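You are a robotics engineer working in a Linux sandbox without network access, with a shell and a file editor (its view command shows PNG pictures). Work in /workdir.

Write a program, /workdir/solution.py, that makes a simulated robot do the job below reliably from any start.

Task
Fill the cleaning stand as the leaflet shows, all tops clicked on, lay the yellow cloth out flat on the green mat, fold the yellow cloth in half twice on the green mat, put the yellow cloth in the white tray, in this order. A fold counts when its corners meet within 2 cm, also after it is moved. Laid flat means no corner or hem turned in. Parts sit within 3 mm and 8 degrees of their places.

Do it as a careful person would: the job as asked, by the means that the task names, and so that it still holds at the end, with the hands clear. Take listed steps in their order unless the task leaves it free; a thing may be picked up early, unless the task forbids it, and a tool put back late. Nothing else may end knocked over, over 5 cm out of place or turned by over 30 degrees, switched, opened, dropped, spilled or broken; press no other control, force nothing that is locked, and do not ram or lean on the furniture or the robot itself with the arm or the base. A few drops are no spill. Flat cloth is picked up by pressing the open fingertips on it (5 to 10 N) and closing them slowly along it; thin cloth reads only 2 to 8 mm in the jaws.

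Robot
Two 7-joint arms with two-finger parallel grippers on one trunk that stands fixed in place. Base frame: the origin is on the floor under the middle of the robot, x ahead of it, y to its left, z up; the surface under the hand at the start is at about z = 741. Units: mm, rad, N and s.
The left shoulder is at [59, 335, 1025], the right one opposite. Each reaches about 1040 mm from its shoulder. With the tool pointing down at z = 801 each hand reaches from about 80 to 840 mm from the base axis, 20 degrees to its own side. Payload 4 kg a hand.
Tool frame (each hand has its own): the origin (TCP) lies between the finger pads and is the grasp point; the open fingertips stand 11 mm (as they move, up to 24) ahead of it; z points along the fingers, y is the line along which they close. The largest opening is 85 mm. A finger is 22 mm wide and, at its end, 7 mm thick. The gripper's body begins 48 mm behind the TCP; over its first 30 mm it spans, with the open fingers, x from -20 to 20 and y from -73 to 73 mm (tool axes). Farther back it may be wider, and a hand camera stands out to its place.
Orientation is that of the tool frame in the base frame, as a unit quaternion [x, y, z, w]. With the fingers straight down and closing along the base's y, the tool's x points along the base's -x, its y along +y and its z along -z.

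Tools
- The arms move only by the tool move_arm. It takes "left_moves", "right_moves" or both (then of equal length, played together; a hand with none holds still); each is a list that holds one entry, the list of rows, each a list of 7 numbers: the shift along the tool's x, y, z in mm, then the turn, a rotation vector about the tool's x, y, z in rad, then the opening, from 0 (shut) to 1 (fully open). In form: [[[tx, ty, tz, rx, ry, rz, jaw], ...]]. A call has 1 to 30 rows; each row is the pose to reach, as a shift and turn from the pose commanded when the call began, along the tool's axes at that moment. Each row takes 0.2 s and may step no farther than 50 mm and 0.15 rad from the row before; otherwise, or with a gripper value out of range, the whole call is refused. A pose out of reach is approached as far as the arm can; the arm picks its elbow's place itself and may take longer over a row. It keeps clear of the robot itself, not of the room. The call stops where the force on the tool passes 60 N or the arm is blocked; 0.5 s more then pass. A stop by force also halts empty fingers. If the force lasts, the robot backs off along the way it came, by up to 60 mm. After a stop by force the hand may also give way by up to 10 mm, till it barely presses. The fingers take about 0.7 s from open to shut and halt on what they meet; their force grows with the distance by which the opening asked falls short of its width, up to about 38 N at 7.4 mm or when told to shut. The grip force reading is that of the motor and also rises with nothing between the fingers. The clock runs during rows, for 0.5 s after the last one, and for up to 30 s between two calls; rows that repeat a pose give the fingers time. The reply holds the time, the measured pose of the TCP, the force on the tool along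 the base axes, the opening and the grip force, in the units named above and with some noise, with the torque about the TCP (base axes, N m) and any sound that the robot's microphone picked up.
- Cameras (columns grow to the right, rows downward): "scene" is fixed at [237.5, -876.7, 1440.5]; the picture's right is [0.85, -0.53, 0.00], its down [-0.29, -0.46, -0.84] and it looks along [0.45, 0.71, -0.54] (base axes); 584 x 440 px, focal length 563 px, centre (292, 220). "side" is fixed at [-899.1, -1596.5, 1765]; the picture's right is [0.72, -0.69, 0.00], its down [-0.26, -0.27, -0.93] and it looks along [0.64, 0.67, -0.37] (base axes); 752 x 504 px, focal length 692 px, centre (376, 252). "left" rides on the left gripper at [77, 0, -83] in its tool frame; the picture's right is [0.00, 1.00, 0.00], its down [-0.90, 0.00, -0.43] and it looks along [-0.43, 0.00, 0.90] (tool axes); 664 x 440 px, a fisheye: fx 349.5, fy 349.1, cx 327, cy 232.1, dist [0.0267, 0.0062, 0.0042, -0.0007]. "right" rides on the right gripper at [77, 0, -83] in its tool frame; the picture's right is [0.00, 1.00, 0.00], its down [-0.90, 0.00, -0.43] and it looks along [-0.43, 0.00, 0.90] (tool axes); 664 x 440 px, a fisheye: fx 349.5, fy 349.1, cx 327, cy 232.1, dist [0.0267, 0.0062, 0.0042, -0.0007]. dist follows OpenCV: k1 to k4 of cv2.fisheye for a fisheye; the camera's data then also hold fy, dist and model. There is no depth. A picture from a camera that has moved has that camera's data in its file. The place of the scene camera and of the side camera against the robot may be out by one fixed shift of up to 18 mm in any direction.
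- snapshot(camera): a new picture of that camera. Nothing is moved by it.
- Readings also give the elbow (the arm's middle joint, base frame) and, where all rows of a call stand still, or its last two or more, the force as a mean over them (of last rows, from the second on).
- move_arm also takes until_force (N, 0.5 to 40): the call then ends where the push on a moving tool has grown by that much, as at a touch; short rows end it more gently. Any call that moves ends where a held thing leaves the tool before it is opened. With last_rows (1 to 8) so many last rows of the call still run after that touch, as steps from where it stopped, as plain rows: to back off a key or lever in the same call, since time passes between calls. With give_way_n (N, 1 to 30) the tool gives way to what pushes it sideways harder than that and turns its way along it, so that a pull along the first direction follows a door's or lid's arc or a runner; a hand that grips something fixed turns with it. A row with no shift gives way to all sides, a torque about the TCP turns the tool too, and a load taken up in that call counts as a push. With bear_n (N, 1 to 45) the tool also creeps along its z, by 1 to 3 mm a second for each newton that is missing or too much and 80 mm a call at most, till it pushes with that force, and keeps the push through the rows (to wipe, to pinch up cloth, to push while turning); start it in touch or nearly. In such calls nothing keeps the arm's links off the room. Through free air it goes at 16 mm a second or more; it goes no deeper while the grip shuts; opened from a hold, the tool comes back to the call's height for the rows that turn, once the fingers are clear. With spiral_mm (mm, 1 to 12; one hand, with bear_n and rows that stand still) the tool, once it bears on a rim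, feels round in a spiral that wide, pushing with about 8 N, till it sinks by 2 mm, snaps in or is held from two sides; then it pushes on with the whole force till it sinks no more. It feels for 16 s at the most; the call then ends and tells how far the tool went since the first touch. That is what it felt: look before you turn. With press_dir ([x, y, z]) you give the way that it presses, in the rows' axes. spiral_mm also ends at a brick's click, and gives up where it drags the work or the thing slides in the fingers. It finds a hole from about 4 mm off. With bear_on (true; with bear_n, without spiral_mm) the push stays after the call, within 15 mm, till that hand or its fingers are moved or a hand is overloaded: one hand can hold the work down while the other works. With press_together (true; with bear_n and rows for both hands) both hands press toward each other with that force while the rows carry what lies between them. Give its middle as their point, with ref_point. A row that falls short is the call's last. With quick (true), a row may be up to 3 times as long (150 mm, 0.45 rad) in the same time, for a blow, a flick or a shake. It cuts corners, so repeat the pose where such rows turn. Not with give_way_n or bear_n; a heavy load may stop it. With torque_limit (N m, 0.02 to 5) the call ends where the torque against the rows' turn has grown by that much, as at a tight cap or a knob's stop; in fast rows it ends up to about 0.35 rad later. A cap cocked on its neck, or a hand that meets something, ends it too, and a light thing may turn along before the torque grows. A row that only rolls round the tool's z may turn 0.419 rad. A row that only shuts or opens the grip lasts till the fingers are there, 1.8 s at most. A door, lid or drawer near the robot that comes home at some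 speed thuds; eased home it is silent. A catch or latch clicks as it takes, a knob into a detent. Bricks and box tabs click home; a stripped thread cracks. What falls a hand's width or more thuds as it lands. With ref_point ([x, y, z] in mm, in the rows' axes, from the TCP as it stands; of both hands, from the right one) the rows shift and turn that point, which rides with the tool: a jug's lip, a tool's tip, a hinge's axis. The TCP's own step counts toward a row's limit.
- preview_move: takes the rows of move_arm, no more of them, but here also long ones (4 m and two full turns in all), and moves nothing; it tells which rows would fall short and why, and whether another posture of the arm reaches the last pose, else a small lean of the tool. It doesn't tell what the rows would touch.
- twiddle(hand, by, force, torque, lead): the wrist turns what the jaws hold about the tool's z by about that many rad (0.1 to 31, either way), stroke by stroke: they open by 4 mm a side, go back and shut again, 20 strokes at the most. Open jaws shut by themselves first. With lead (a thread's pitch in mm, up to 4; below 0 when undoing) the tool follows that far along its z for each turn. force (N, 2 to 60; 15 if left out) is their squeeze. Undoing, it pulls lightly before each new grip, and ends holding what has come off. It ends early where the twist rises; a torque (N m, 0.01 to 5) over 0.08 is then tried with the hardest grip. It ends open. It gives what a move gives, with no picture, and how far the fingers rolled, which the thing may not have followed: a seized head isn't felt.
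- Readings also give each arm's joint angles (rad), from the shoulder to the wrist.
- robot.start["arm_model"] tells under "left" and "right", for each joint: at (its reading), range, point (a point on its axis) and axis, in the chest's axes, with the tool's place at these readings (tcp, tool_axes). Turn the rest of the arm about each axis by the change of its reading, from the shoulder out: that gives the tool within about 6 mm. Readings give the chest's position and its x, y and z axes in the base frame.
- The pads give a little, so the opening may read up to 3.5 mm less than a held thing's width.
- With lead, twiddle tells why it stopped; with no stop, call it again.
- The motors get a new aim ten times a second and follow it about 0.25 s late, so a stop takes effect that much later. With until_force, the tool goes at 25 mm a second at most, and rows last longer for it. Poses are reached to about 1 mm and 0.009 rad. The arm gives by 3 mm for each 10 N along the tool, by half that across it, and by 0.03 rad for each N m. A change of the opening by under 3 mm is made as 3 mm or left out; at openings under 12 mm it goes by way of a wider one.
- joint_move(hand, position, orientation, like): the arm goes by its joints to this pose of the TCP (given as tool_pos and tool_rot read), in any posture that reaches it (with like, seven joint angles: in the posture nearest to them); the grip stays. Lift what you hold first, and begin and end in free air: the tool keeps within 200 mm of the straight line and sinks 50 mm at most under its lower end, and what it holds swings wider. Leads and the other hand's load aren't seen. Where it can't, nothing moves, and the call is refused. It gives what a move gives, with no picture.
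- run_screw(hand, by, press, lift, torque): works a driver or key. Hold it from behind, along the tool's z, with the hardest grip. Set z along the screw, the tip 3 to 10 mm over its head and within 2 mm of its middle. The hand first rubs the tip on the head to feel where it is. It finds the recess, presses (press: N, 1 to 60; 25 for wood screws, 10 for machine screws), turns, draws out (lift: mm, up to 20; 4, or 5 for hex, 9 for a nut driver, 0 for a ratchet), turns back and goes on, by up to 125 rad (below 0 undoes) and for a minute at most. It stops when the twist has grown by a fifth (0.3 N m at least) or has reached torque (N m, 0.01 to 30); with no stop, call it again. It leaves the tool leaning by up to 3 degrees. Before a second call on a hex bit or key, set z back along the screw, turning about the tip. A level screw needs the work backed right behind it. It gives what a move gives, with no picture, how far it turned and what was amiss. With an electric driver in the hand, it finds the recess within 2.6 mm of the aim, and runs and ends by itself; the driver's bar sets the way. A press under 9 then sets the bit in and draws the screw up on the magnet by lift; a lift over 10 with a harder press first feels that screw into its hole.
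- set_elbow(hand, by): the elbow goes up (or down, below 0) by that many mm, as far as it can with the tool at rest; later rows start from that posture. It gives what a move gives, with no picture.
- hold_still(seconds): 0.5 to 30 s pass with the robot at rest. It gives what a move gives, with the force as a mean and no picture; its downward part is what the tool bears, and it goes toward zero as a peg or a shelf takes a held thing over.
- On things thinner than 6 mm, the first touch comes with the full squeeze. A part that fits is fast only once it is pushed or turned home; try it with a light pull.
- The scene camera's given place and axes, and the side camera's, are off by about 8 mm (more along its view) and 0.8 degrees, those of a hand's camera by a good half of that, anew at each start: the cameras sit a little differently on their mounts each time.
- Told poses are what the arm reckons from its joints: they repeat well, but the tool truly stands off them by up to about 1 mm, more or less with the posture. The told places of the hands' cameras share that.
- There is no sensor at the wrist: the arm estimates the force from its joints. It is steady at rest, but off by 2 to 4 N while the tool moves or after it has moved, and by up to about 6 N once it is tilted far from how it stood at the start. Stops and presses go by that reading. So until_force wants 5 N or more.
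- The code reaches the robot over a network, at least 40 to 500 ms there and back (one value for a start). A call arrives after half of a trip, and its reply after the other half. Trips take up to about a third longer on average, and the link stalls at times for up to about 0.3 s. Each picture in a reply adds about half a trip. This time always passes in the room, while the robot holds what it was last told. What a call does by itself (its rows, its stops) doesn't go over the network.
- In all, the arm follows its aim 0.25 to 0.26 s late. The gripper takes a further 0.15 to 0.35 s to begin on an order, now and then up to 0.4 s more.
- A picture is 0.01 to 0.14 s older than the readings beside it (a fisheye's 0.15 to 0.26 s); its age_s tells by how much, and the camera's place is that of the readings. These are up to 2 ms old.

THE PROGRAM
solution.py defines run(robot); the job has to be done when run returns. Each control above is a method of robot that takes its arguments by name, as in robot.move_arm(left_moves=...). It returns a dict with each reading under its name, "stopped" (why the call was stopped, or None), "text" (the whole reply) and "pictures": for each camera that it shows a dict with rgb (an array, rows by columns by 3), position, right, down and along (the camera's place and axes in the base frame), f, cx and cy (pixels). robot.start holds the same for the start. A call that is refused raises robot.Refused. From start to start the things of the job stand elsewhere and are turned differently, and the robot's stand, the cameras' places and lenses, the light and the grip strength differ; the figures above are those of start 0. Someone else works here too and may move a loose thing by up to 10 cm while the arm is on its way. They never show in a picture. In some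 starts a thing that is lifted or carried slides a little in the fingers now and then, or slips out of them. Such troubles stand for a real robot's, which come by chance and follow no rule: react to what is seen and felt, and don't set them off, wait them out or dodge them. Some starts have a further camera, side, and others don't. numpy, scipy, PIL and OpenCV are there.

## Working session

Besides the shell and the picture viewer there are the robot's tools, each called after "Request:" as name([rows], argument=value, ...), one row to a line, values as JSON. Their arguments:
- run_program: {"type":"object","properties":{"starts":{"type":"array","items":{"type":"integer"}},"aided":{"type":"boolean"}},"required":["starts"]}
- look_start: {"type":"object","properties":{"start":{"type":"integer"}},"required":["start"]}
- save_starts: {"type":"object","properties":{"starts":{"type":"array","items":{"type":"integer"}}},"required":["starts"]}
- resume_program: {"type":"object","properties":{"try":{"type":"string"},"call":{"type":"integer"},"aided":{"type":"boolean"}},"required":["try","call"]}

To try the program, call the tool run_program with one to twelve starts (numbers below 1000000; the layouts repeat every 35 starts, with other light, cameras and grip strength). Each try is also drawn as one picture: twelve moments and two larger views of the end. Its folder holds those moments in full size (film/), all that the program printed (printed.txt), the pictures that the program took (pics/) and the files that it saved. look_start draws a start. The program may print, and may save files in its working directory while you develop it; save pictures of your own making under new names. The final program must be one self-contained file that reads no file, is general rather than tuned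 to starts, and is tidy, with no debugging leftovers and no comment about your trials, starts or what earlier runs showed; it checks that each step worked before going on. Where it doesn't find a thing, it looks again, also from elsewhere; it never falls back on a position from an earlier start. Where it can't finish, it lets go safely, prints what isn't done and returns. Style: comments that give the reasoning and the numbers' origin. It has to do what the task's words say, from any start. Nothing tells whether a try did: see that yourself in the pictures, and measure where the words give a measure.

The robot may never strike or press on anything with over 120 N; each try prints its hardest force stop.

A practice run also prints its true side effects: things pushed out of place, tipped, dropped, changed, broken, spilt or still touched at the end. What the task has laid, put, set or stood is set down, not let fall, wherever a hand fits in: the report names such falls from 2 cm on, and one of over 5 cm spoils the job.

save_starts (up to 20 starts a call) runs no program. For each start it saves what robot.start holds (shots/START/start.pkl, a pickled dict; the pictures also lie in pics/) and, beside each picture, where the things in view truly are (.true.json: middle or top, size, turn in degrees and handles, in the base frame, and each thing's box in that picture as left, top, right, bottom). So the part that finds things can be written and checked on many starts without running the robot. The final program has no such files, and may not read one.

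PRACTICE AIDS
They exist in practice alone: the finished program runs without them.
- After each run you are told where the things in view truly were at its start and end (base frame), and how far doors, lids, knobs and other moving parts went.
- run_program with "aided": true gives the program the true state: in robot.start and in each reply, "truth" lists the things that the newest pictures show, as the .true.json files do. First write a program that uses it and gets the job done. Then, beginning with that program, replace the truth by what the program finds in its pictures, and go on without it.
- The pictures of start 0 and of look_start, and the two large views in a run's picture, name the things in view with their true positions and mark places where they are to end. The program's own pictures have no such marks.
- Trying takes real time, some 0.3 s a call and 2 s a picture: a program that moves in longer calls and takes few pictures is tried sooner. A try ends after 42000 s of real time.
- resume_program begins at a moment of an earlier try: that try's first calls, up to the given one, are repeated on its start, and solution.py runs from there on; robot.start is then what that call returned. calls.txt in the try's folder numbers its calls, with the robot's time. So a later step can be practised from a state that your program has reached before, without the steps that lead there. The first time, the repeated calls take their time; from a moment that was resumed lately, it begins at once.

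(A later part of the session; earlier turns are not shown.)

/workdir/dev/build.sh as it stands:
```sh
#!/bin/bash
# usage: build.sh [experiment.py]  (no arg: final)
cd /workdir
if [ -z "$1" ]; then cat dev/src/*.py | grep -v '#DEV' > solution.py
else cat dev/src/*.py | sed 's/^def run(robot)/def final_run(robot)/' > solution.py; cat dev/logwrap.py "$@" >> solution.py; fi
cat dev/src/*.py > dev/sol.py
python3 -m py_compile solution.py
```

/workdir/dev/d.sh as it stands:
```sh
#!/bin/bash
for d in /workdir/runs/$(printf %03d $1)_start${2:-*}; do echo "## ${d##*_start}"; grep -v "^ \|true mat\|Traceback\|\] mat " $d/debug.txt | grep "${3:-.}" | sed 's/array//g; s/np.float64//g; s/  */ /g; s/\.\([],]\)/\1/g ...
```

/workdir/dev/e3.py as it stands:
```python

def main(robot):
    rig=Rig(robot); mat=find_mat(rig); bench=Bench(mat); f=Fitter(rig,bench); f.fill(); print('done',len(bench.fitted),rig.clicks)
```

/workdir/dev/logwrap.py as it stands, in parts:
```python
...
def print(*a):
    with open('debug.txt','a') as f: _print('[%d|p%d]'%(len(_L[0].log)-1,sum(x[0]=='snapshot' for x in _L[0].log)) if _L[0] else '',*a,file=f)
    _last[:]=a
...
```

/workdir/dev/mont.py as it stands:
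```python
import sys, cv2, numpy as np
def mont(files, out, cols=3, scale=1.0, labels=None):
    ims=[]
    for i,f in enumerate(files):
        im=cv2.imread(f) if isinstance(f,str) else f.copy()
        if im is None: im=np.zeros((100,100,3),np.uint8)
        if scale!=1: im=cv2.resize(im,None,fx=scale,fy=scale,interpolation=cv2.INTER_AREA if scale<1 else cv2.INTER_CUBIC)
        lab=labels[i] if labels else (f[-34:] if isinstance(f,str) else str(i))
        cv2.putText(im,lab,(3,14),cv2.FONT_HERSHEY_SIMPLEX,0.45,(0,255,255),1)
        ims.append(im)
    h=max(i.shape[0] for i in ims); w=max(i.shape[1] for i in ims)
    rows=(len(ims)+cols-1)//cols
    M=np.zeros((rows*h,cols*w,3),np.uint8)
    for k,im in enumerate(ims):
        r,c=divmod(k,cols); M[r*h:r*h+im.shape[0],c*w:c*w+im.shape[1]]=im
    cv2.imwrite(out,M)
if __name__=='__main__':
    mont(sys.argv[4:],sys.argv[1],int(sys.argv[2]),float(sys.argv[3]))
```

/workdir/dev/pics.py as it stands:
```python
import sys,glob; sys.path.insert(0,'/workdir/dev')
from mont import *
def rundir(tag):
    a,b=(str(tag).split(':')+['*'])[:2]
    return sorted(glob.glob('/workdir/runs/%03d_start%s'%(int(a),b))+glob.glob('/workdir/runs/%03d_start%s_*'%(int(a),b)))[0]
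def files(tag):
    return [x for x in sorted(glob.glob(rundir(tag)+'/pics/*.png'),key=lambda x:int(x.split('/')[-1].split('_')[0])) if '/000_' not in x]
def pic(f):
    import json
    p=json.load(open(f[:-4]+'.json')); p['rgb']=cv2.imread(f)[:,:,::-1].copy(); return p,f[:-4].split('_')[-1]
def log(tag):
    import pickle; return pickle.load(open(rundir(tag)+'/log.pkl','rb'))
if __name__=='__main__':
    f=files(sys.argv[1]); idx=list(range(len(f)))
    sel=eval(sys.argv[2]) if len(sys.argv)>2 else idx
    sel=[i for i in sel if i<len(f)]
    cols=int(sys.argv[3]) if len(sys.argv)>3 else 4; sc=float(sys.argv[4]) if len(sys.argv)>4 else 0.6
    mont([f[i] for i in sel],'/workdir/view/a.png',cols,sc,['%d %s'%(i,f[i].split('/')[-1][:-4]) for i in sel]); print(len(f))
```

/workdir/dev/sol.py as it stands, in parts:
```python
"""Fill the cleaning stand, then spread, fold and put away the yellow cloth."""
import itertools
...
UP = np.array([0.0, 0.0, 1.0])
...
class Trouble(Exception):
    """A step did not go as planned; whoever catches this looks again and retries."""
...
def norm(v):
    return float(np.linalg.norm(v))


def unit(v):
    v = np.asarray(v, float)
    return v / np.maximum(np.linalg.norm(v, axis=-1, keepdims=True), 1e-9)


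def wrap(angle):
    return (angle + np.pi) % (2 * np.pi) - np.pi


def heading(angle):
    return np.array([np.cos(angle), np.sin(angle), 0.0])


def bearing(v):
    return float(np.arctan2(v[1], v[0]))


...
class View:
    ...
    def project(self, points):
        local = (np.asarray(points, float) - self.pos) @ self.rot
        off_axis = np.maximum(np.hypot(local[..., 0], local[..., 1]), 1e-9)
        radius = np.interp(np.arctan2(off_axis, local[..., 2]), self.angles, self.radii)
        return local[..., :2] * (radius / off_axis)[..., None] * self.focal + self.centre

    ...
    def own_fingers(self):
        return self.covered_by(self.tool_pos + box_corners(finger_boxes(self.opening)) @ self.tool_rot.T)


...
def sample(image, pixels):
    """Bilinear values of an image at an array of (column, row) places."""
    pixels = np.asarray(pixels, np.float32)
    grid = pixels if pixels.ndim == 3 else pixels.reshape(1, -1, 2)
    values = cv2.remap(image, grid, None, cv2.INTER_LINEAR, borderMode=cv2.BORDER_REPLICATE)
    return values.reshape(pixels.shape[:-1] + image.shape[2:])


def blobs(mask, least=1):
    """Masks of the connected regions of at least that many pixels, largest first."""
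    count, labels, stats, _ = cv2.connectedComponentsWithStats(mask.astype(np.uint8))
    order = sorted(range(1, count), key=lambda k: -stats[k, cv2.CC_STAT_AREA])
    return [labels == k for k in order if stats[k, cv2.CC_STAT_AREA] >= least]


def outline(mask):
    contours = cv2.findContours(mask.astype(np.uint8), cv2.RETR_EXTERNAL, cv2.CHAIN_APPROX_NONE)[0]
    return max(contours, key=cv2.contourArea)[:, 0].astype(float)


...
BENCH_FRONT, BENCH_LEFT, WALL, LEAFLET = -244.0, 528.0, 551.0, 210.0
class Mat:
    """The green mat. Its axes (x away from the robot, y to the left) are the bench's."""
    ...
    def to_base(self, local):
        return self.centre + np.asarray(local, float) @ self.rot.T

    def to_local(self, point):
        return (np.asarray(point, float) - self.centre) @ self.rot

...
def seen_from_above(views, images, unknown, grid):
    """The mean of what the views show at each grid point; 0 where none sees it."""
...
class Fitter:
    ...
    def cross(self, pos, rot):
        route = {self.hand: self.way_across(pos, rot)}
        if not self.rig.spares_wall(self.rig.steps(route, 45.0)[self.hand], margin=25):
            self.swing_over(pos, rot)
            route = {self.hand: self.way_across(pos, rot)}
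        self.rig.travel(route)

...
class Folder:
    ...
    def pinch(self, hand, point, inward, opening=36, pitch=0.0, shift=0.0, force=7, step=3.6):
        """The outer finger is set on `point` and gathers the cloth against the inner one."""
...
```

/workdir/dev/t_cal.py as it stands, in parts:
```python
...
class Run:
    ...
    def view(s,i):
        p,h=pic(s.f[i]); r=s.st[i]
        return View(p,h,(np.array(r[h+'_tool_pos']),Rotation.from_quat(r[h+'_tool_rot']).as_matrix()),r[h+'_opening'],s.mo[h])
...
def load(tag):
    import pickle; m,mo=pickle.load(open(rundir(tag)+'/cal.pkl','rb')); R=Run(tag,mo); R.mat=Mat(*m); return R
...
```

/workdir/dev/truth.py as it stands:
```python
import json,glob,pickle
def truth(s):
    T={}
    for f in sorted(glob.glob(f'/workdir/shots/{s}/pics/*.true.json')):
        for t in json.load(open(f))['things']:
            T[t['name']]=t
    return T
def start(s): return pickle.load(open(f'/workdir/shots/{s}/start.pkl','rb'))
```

```bash
cd /workdir && dev/d.sh 19; python3 - <<'E'
import sys; sys.path.insert(0,'dev')
from pics import *
import json
T=[]
for s in range(35):
    best=None
    for cam in ('right','scene'):
        f='/workdir/shots/%d/pics/000_%s.png'%(s,cam)
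        try: t=[x for x in json.load(open(f[:-4]+'.true.json'))['things'] if x['name']=='yellow cloth']
        except Exception as e: continue
        if not t: continue
        b=[v for k,v in t[0].items() if 'box' in k][0]; im=cv2.imread(f); a=(b[2]-b[0])*(b[3]-b[1])
        if best is None or a>best[0]: best=(a,im,b)
    a,im,b=best; r=int(max(b[2]-b[0],b[3]-b[1])*1.1)
    T.append(cv2.resize(cv2.getRectSubPix(im,(r,r),((b[0]+b[2])/2,(b[1]+b[3])/2)),(170,170),interpolation=cv2.INTER_CUBIC)); cv2.putText(T[-1],str(s),(2,14),0,0.5,(0,0,255),1)
T.append(cv2.resize(cv2.imread(files('19:0')[3])[30:350,170:490],(170,170)))
cv2.imwrite('view/a.png',np.vstack([np.hstack(T[k:k+9]) for k in range(0,36,9)]))
E
```

```text
## 0
[1|p1] CLOTH start [[-147, 140, 2], [94, 119, 19], [107, -152, 3], [-173, -147, 1]] 0.91 t 377.2
[12|p1] None (([153, 173, 1]), ([-3.8, -4.3, 10.4])) (([-129, -103, 2]), ([0. , 0.3, 9.6]))
[21|p5] CLOTH tug [[-137, 155, 1], [146, 167, 1], [130, -114, 4], [-150, -126, 2]] 0.89 t 419.2
[21|p5] 78306
```

View /workdir/view/a.png

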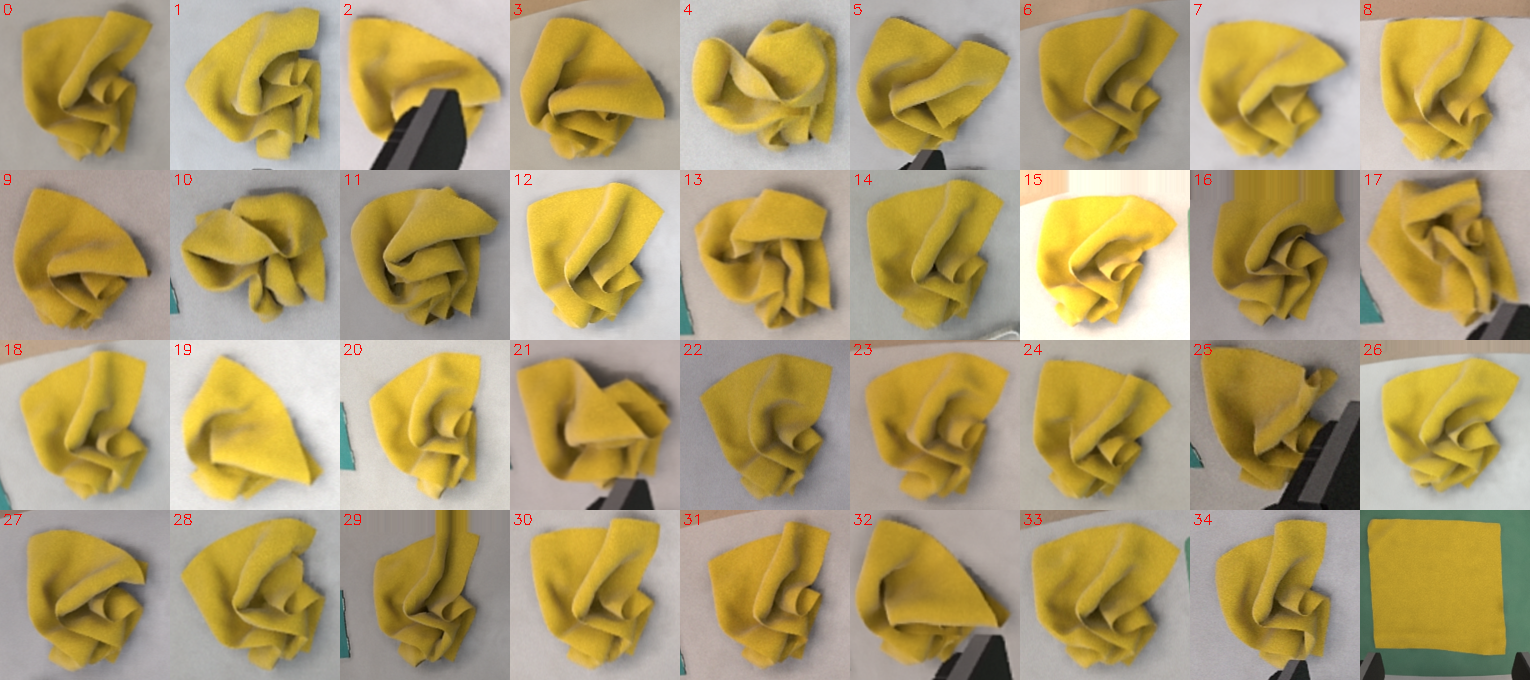

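```bash
cd /workdir
python3 - <<'E'
import sys; sys.path.insert(0,'dev')
from truth import *; from sol import *
out=[]
for s in range(35):
    T=truth(s); m=T['green mat']; mat=Mat(*m['top'],np.radians(m['yaw']+90),400); t=T['tray']; c=mat.to_local(t['top']); a=wrap(4*(np.radians(t['yaw'])-mat.yaw))/4
    P=np.array([c+148*heading(a+np.pi/4+k*np.pi/2) for k in range(4)])
    out.append('%d:(%d,%d,%d) x%d y%d r%d'%(s,c[0],c[1],np.degrees(a),P[:,0].min(),P[:,1].max(),norm((np.array(t['top'])-[59,-335,0])[:2])))
print('; '.join(out)); print(truth(15)['tray'],truth(15).get('white tray'))
E
cat > dev/src/70_clothsight.py <<'E'

# ---------------------------------------------------------------- seeing the cloth

CLOTH = 297.0  # its side when it lies relaxed; it can be pushed together by some per cent


def yellowness(view):
    """From -1 to 1, and 0 half way across the cloth's edge."""
    red, green_part, blue = cv2.split(cv2.GaussianBlur(view.colour, (0, 0), 0.7))
    return np.clip(4 * ((np.minimum(red, green_part) - blue) / (green_part + 0.03) - 0.42), -1, 1)


def across(direction):
    return np.cross(UP, direction)


def line_through(points):
    """The best straight line: a point, its direction from first to last, and the worst miss."""
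    middle = points.mean(axis=0)
    direction = np.linalg.svd(points - middle, full_matrices=False)[2][0]
    direction *= np.sign(direction @ (points[-1] - points[0]))
    return middle, direction, np.abs((points - middle) @ across(direction)).max()


class Corner:
    """Where two stretches of an outline meet; both run away from there in steps of 1 mm."""

    def __init__(self, stretches):
        (a, first, bend_a), (b, second, bend_b) = (line_through(own[8:48]) for own in stretches)
        self.edges, self.inward = (first, second), unit(first + second)
        self.angle = wrap(bearing(second) - bearing(first))
        self.point = a + first * ((b - a) @ across(second)) / min(first @ across(second), -0.3)
        self.lengths = [next((n for n in range(50, len(own), 5) if line_through(own[8:n])[2] > 3 + n / 50), len(own)) - 8
                        for own in stretches]
        self.stretches = stretches
        # Below 1 for a corner of the cloth that lies open: square, sharp, and with straight edges.
        self.flaw = max(abs(self.angle - np.pi / 2) / 0.3, norm(self.point - stretches[0][0]) / 6, bend_a / 3, bend_b / 3)


class Patch:
    """The cloth as seen from above, in the mat's axes."""

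    def __init__(self, views, mat):
        x, y = np.meshgrid(np.arange(BENCH_FRONT - 20, 460), np.arange(-620, BENCH_LEFT))
        grid = np.dstack([x, y, np.zeros_like(x)])
        yellow = seen_from_above(views, [yellowness(view) for view in views],
                                 [view.own_fingers() for view in views], mat.to_base(grid + 1.5 * UP))
        if not (found := blobs(yellow > 0, 1500)):
            raise Trouble("the yellow cloth is not in view")
        self.points = grid[ndimage.binary_fill_holes(found[0])]
        self.area, self.middle = len(self.points), self.points.mean(axis=0)
        # The outline runs anticlockwise in even steps of 1 mm.
        rim = ndimage.gaussian_filter1d(outline(found[0])[::-1], 1.0, axis=0, mode="wrap") + grid[0, 0, :2]
        walked = np.cumsum(np.linalg.norm(rim - np.roll(rim, 1, axis=0), axis=1))
        steps = np.arange(walked[-1])
        self.outline = np.column_stack([*(np.interp(steps, walked, axis) for axis in rim.T), 0 * steps])
        self.corners = sorted(map(self.corner_at, self.bends()), key=lambda corner: corner.flaw)

    def bends(self):
        """The steps at which the outline turns left sharply."""
        ahead, behind = np.roll(self.outline, -12, axis=0) - self.outline, self.outline - np.roll(self.outline, 12, axis=0)
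        turning = np.arctan2(np.cross(behind, ahead)[:, 2], np.sum(behind * ahead, axis=1))
        return np.flatnonzero((turning > 0.6) & (turning == ndimage.maximum_filter1d(turning, 31, mode="wrap")))

    def corner_at(self, step):
        reach = np.arange(min(int(CLOTH), len(self.outline) // 2))
        return Corner([self.outline[(step + way * reach) % len(self.outline)] for way in (1, -1)])

    def farthest(self, direction):
        """The corner, good or bad, that lies farthest that way."""
        return max(self.corners, key=lambda corner: corner.stretches[0][0] @ direction)

    def inward(self, point, radius=45):
        return unit(self.points[np.linalg.norm(self.points - point, axis=1) < radius].mean(axis=0) - point)

    def open_corners(self):
        return [corner for corner in self.corners if corner.flaw < 1]

    def open_edges(self):
        """Pairs of open corners, anticlockwise, with a whole edge of the cloth between them."""
        return [(a, b) for a, b in itertools.permutations(self.open_corners(), 2)
                if 0.88 * CLOTH < norm(b.point - a.point) < 1.06 * CLOTH
                and min(a.edges[0] @ unit(b.point - a.point), b.edges[1] @ unit(a.point - b.point)) > 0.95]

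E
dev/build.sh dev/e3.py; cat > dev/t_patch.py <<'E'
from t_cal import *
T=[]
for a in sys.argv[1:]:
    tag,*ix=a.split(','); R=load(tag)
    for i in ix:
        V=[R.view(int(k)) for k in i.split('+')]; t=time.time(); P=Patch(V,R.mat)
        print(tag,i,P.area,[(c.point[:2].round().astype(int).tolist(),round(float(c.flaw),1),c.lengths) for c in P.corners if c.flaw<2],len(P.open_edges()),'%.1fs'%(time.time()-t))
        g=np.mgrid[200:-200:-1,200:-200:-1].transpose(1,2,0); g=np.dstack([g,0*g[...,0]])+P.middle
        im=sample(V[0].rgb,V[0].project(R.mat.to_base(g))); px=lambda p:tuple(int(round(v)) for v in (200-(p-P.middle)[[1,0]]))
        for p in P.outline[::4]: cv2.circle(im,px(p),0,(0,0,255),-1)
        for c in P.corners:
            if c.flaw<2: cv2.circle(im,px(c.point),5,(255,0,0) if c.flaw<1 else (0,0,0),1)
        cv2.putText(im,tag+' '+i,(2,14),0,0.5,(255,255,255),1); T.append(im)
n=min(4,len(T))
while len(T)%n: T.append(T[0]*0)
cv2.imwrite('/workdir/view/a.png',np.vstack([np.hstack(T[k:k+n]) for k in range(0,len(T),n)])[:,:,::-1])
E
python3 dev/t_patch.py 14:0,14,25,30 14:3,14,20 16:0,13 17:0,8 19:0,3
```

```text
0:(203,-354,38) x56 y-207 r712; 1:(273,-317,24) x134 y-178 r892; 2:(223,-329,30) x80 y-186 r846; 3:(173,-376,-11) x51 y-253 r816; 4:(240,-320,19) x106 y-186 r735; 5:(166,-352,17) x35 y-221 r754; 6:(123,-381,-1) x15 y-272 r678; 7:(166,-363,-11) x44 y-240 r682; 8:(294,-305,11) x170 y-181 r791; 9:(234,-328,3) x122 y-216 r801; 10:(245,-328,10) x123 y-206 r784; 11:(234,-332,33) x90 y-188 r801; 12:(205,-328,31) x61 y-184 r779; 13:(263,-305,34) x118 y-160 r797; 14:(158,-347,22) x21 y-210 r682; 15:(168,-336,5) x52 y-220 r699; 16:(133,-378,9) x14 y-258 r635; 17:(285,-274,-33) x140 y-130 r889; 18:(288,-315,17) x157 y-185 r840; 19:(254,-332,33) x110 y-187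 r769; 20:(241,-325,6) x124 y-208 r761; 21:(185,-357,-14) x58 y-230 r838; 22:(267,-333,-25) x128 y-194 r828; 23:(124,-382,14) x-1 y-255 r634; 24:(161,-368,6) x46 y-253 r712; 25:(305,-276,-24) x167 y-138 r972; 26:(225,-345,36) x78 y-198 r756; 27:(123,-364,-12) x0 y-240 r714; 28:(209,-356,17) x78 y-226 r777; 29:(224,-356,-11) x101 y-233 r701; 30:(285,-305,22) x148 y-167 r808; 31:(170,-344,0) x65 y-239 r695; 32:(170,-365,-9) x50 y-246 r811; 33:(234,-337,-5) x121 y-224 r784; 34:(195,-354,17) x65 y-223 r749
{'name': 'tray', 'top': [758.0, -361.0, 752.0], 'size': [209.0, 209.0], 'yaw': -84.0} {'name': 'white tray', 'centre': [758.0, -361.0, 761.0], 'size': [215.0, 215.0, 25.0], 'yaw': -84.0, 'tilt': 0, 'foot_top_z': [748.0, 773.0], 'box': [456, 300, 664, 390]}
14:0 14 25816 [([-156, -478], 0.4, [102, 142]), ([-157, -287], 1.4, [42, 77]), ([12, -350], 1.5, [97, 77])] 0 0.2s
14:0 25 29701 [([-74, -125], 0.6, [142, 77]), ([-103, 261], 1.7, [52, 42]), ([-126, -74], 1.7, [77, 62]), ([16, -14], 1.8, [287, 142])] 0 0.1s
14:0 30 44111 [([-96, -48], 0.4, [182, 242]), ([33, 170], 1.5, [252, 42]), ([48, 168], 1.9, [42, 117])] 0 0.1s
14:3 14 21158 [([-237, -354], 1.0, [97, 62])] 0 0.1s
14:3 20 43210 [([-195, -104], 1.2, [237, 162]), ([31, -73], 1.8, [107, 289]), ([-89, -353], 1.8, [57, 42])] 0 0.1s
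16:0 13 69375 [([-166, -107], 0.5, [262, 289]), ([-125, 191], 0.6, [289, 197]), ([89, -135], 0.9, [237, 262]), ([66, 164], 1.3, [197, 102])] 1 0.1s
17:0 8 79980 [([107, -155], 0.4, [257, 282]), ([-154, 142], 0.5, [112, 232]), ([-171, -148], 0.8, [287, 289])] 2 0.1s
19:0 3 78111 [([-151, -128], 0.4, [289, 289]), ([131, -116], 0.5, [287, 287]), ([-138, 157], 0.6, [287, 287]), ([149, 170], 1.3, [62, 287])] 2 0.1s
```

View /workdir/view/a.png

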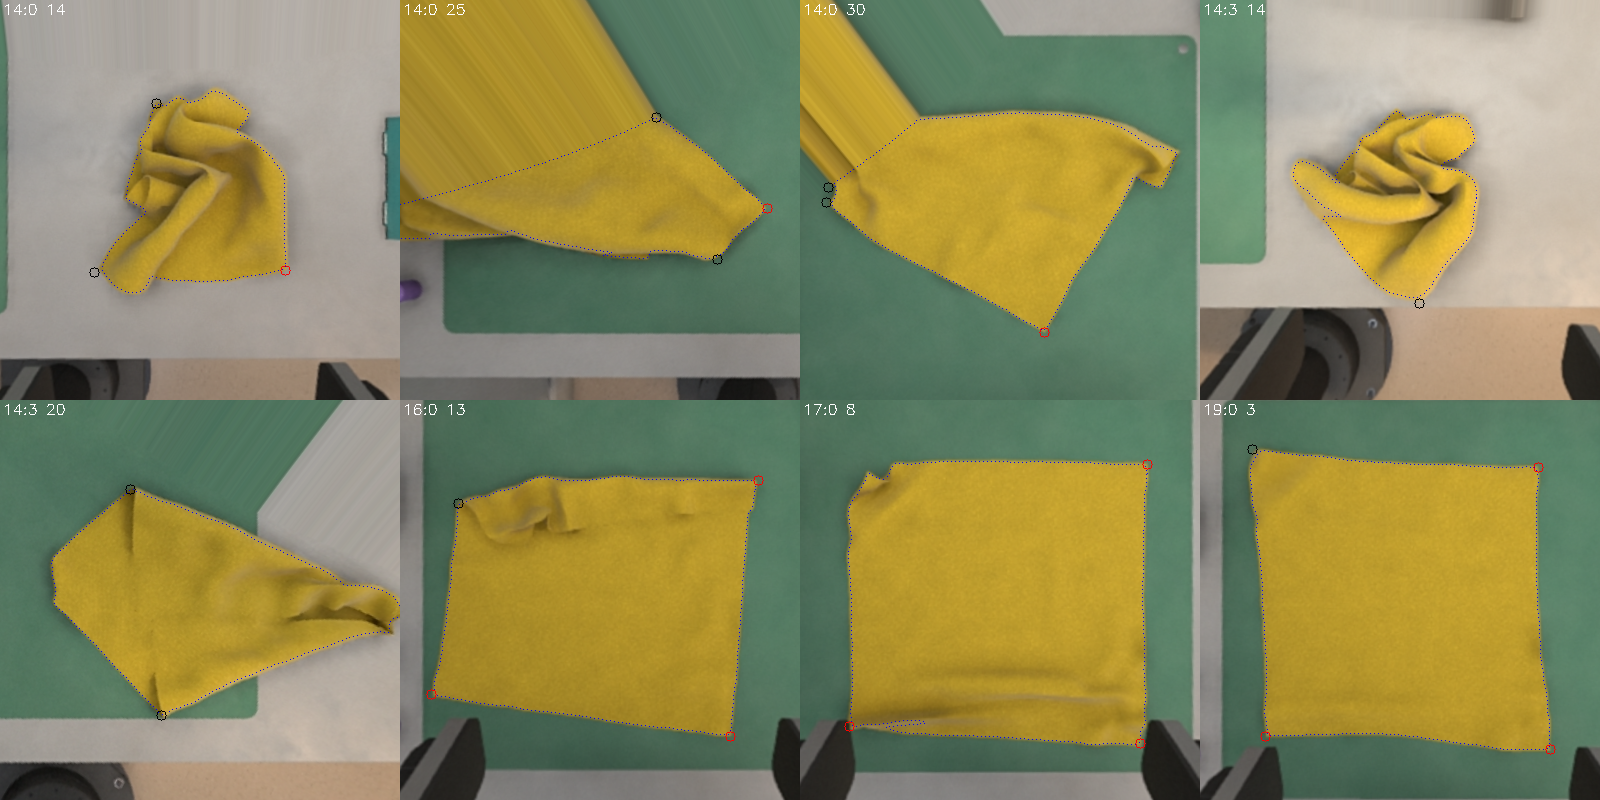

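```bash
cd /workdir && wc -l dev/src/*.py && ls dev
```

```text
   77 dev/src/00_head.py
   38 dev/src/05_gripper.py
  106 dev/src/10_cam.py
  265 dev/src/20_arm.py
  128 dev/src/30_mat.py
  116 dev/src/40_partmodel.py
  165 dev/src/45_partsight.py
   71 dev/src/50_stand.py
  128 dev/src/55_bench.py
  350 dev/src/60_fitter.py
   84 dev/src/70_clothsight.py
   67 dev/src/80_folder.py
   34 dev/src/90_main.py
 1629 total
_res.py
build.sh
cal6.pkl
calls.py
crop.py
d.sh
e1.py
e2.py
e3.py
e4.py
e5.py
e6.py
e7.py
ecommon.py
kin0.py
lib0.py
logwrap.py
mont.py
mp.py
pics.py
res.sh
sol.py
src
src_r13
t_cal.py
t_cal2.py
t_fing.py
t_mouth.py
t_mouth2.py
t_parts.py
t_patch.py
tr.sh
truth.py
```

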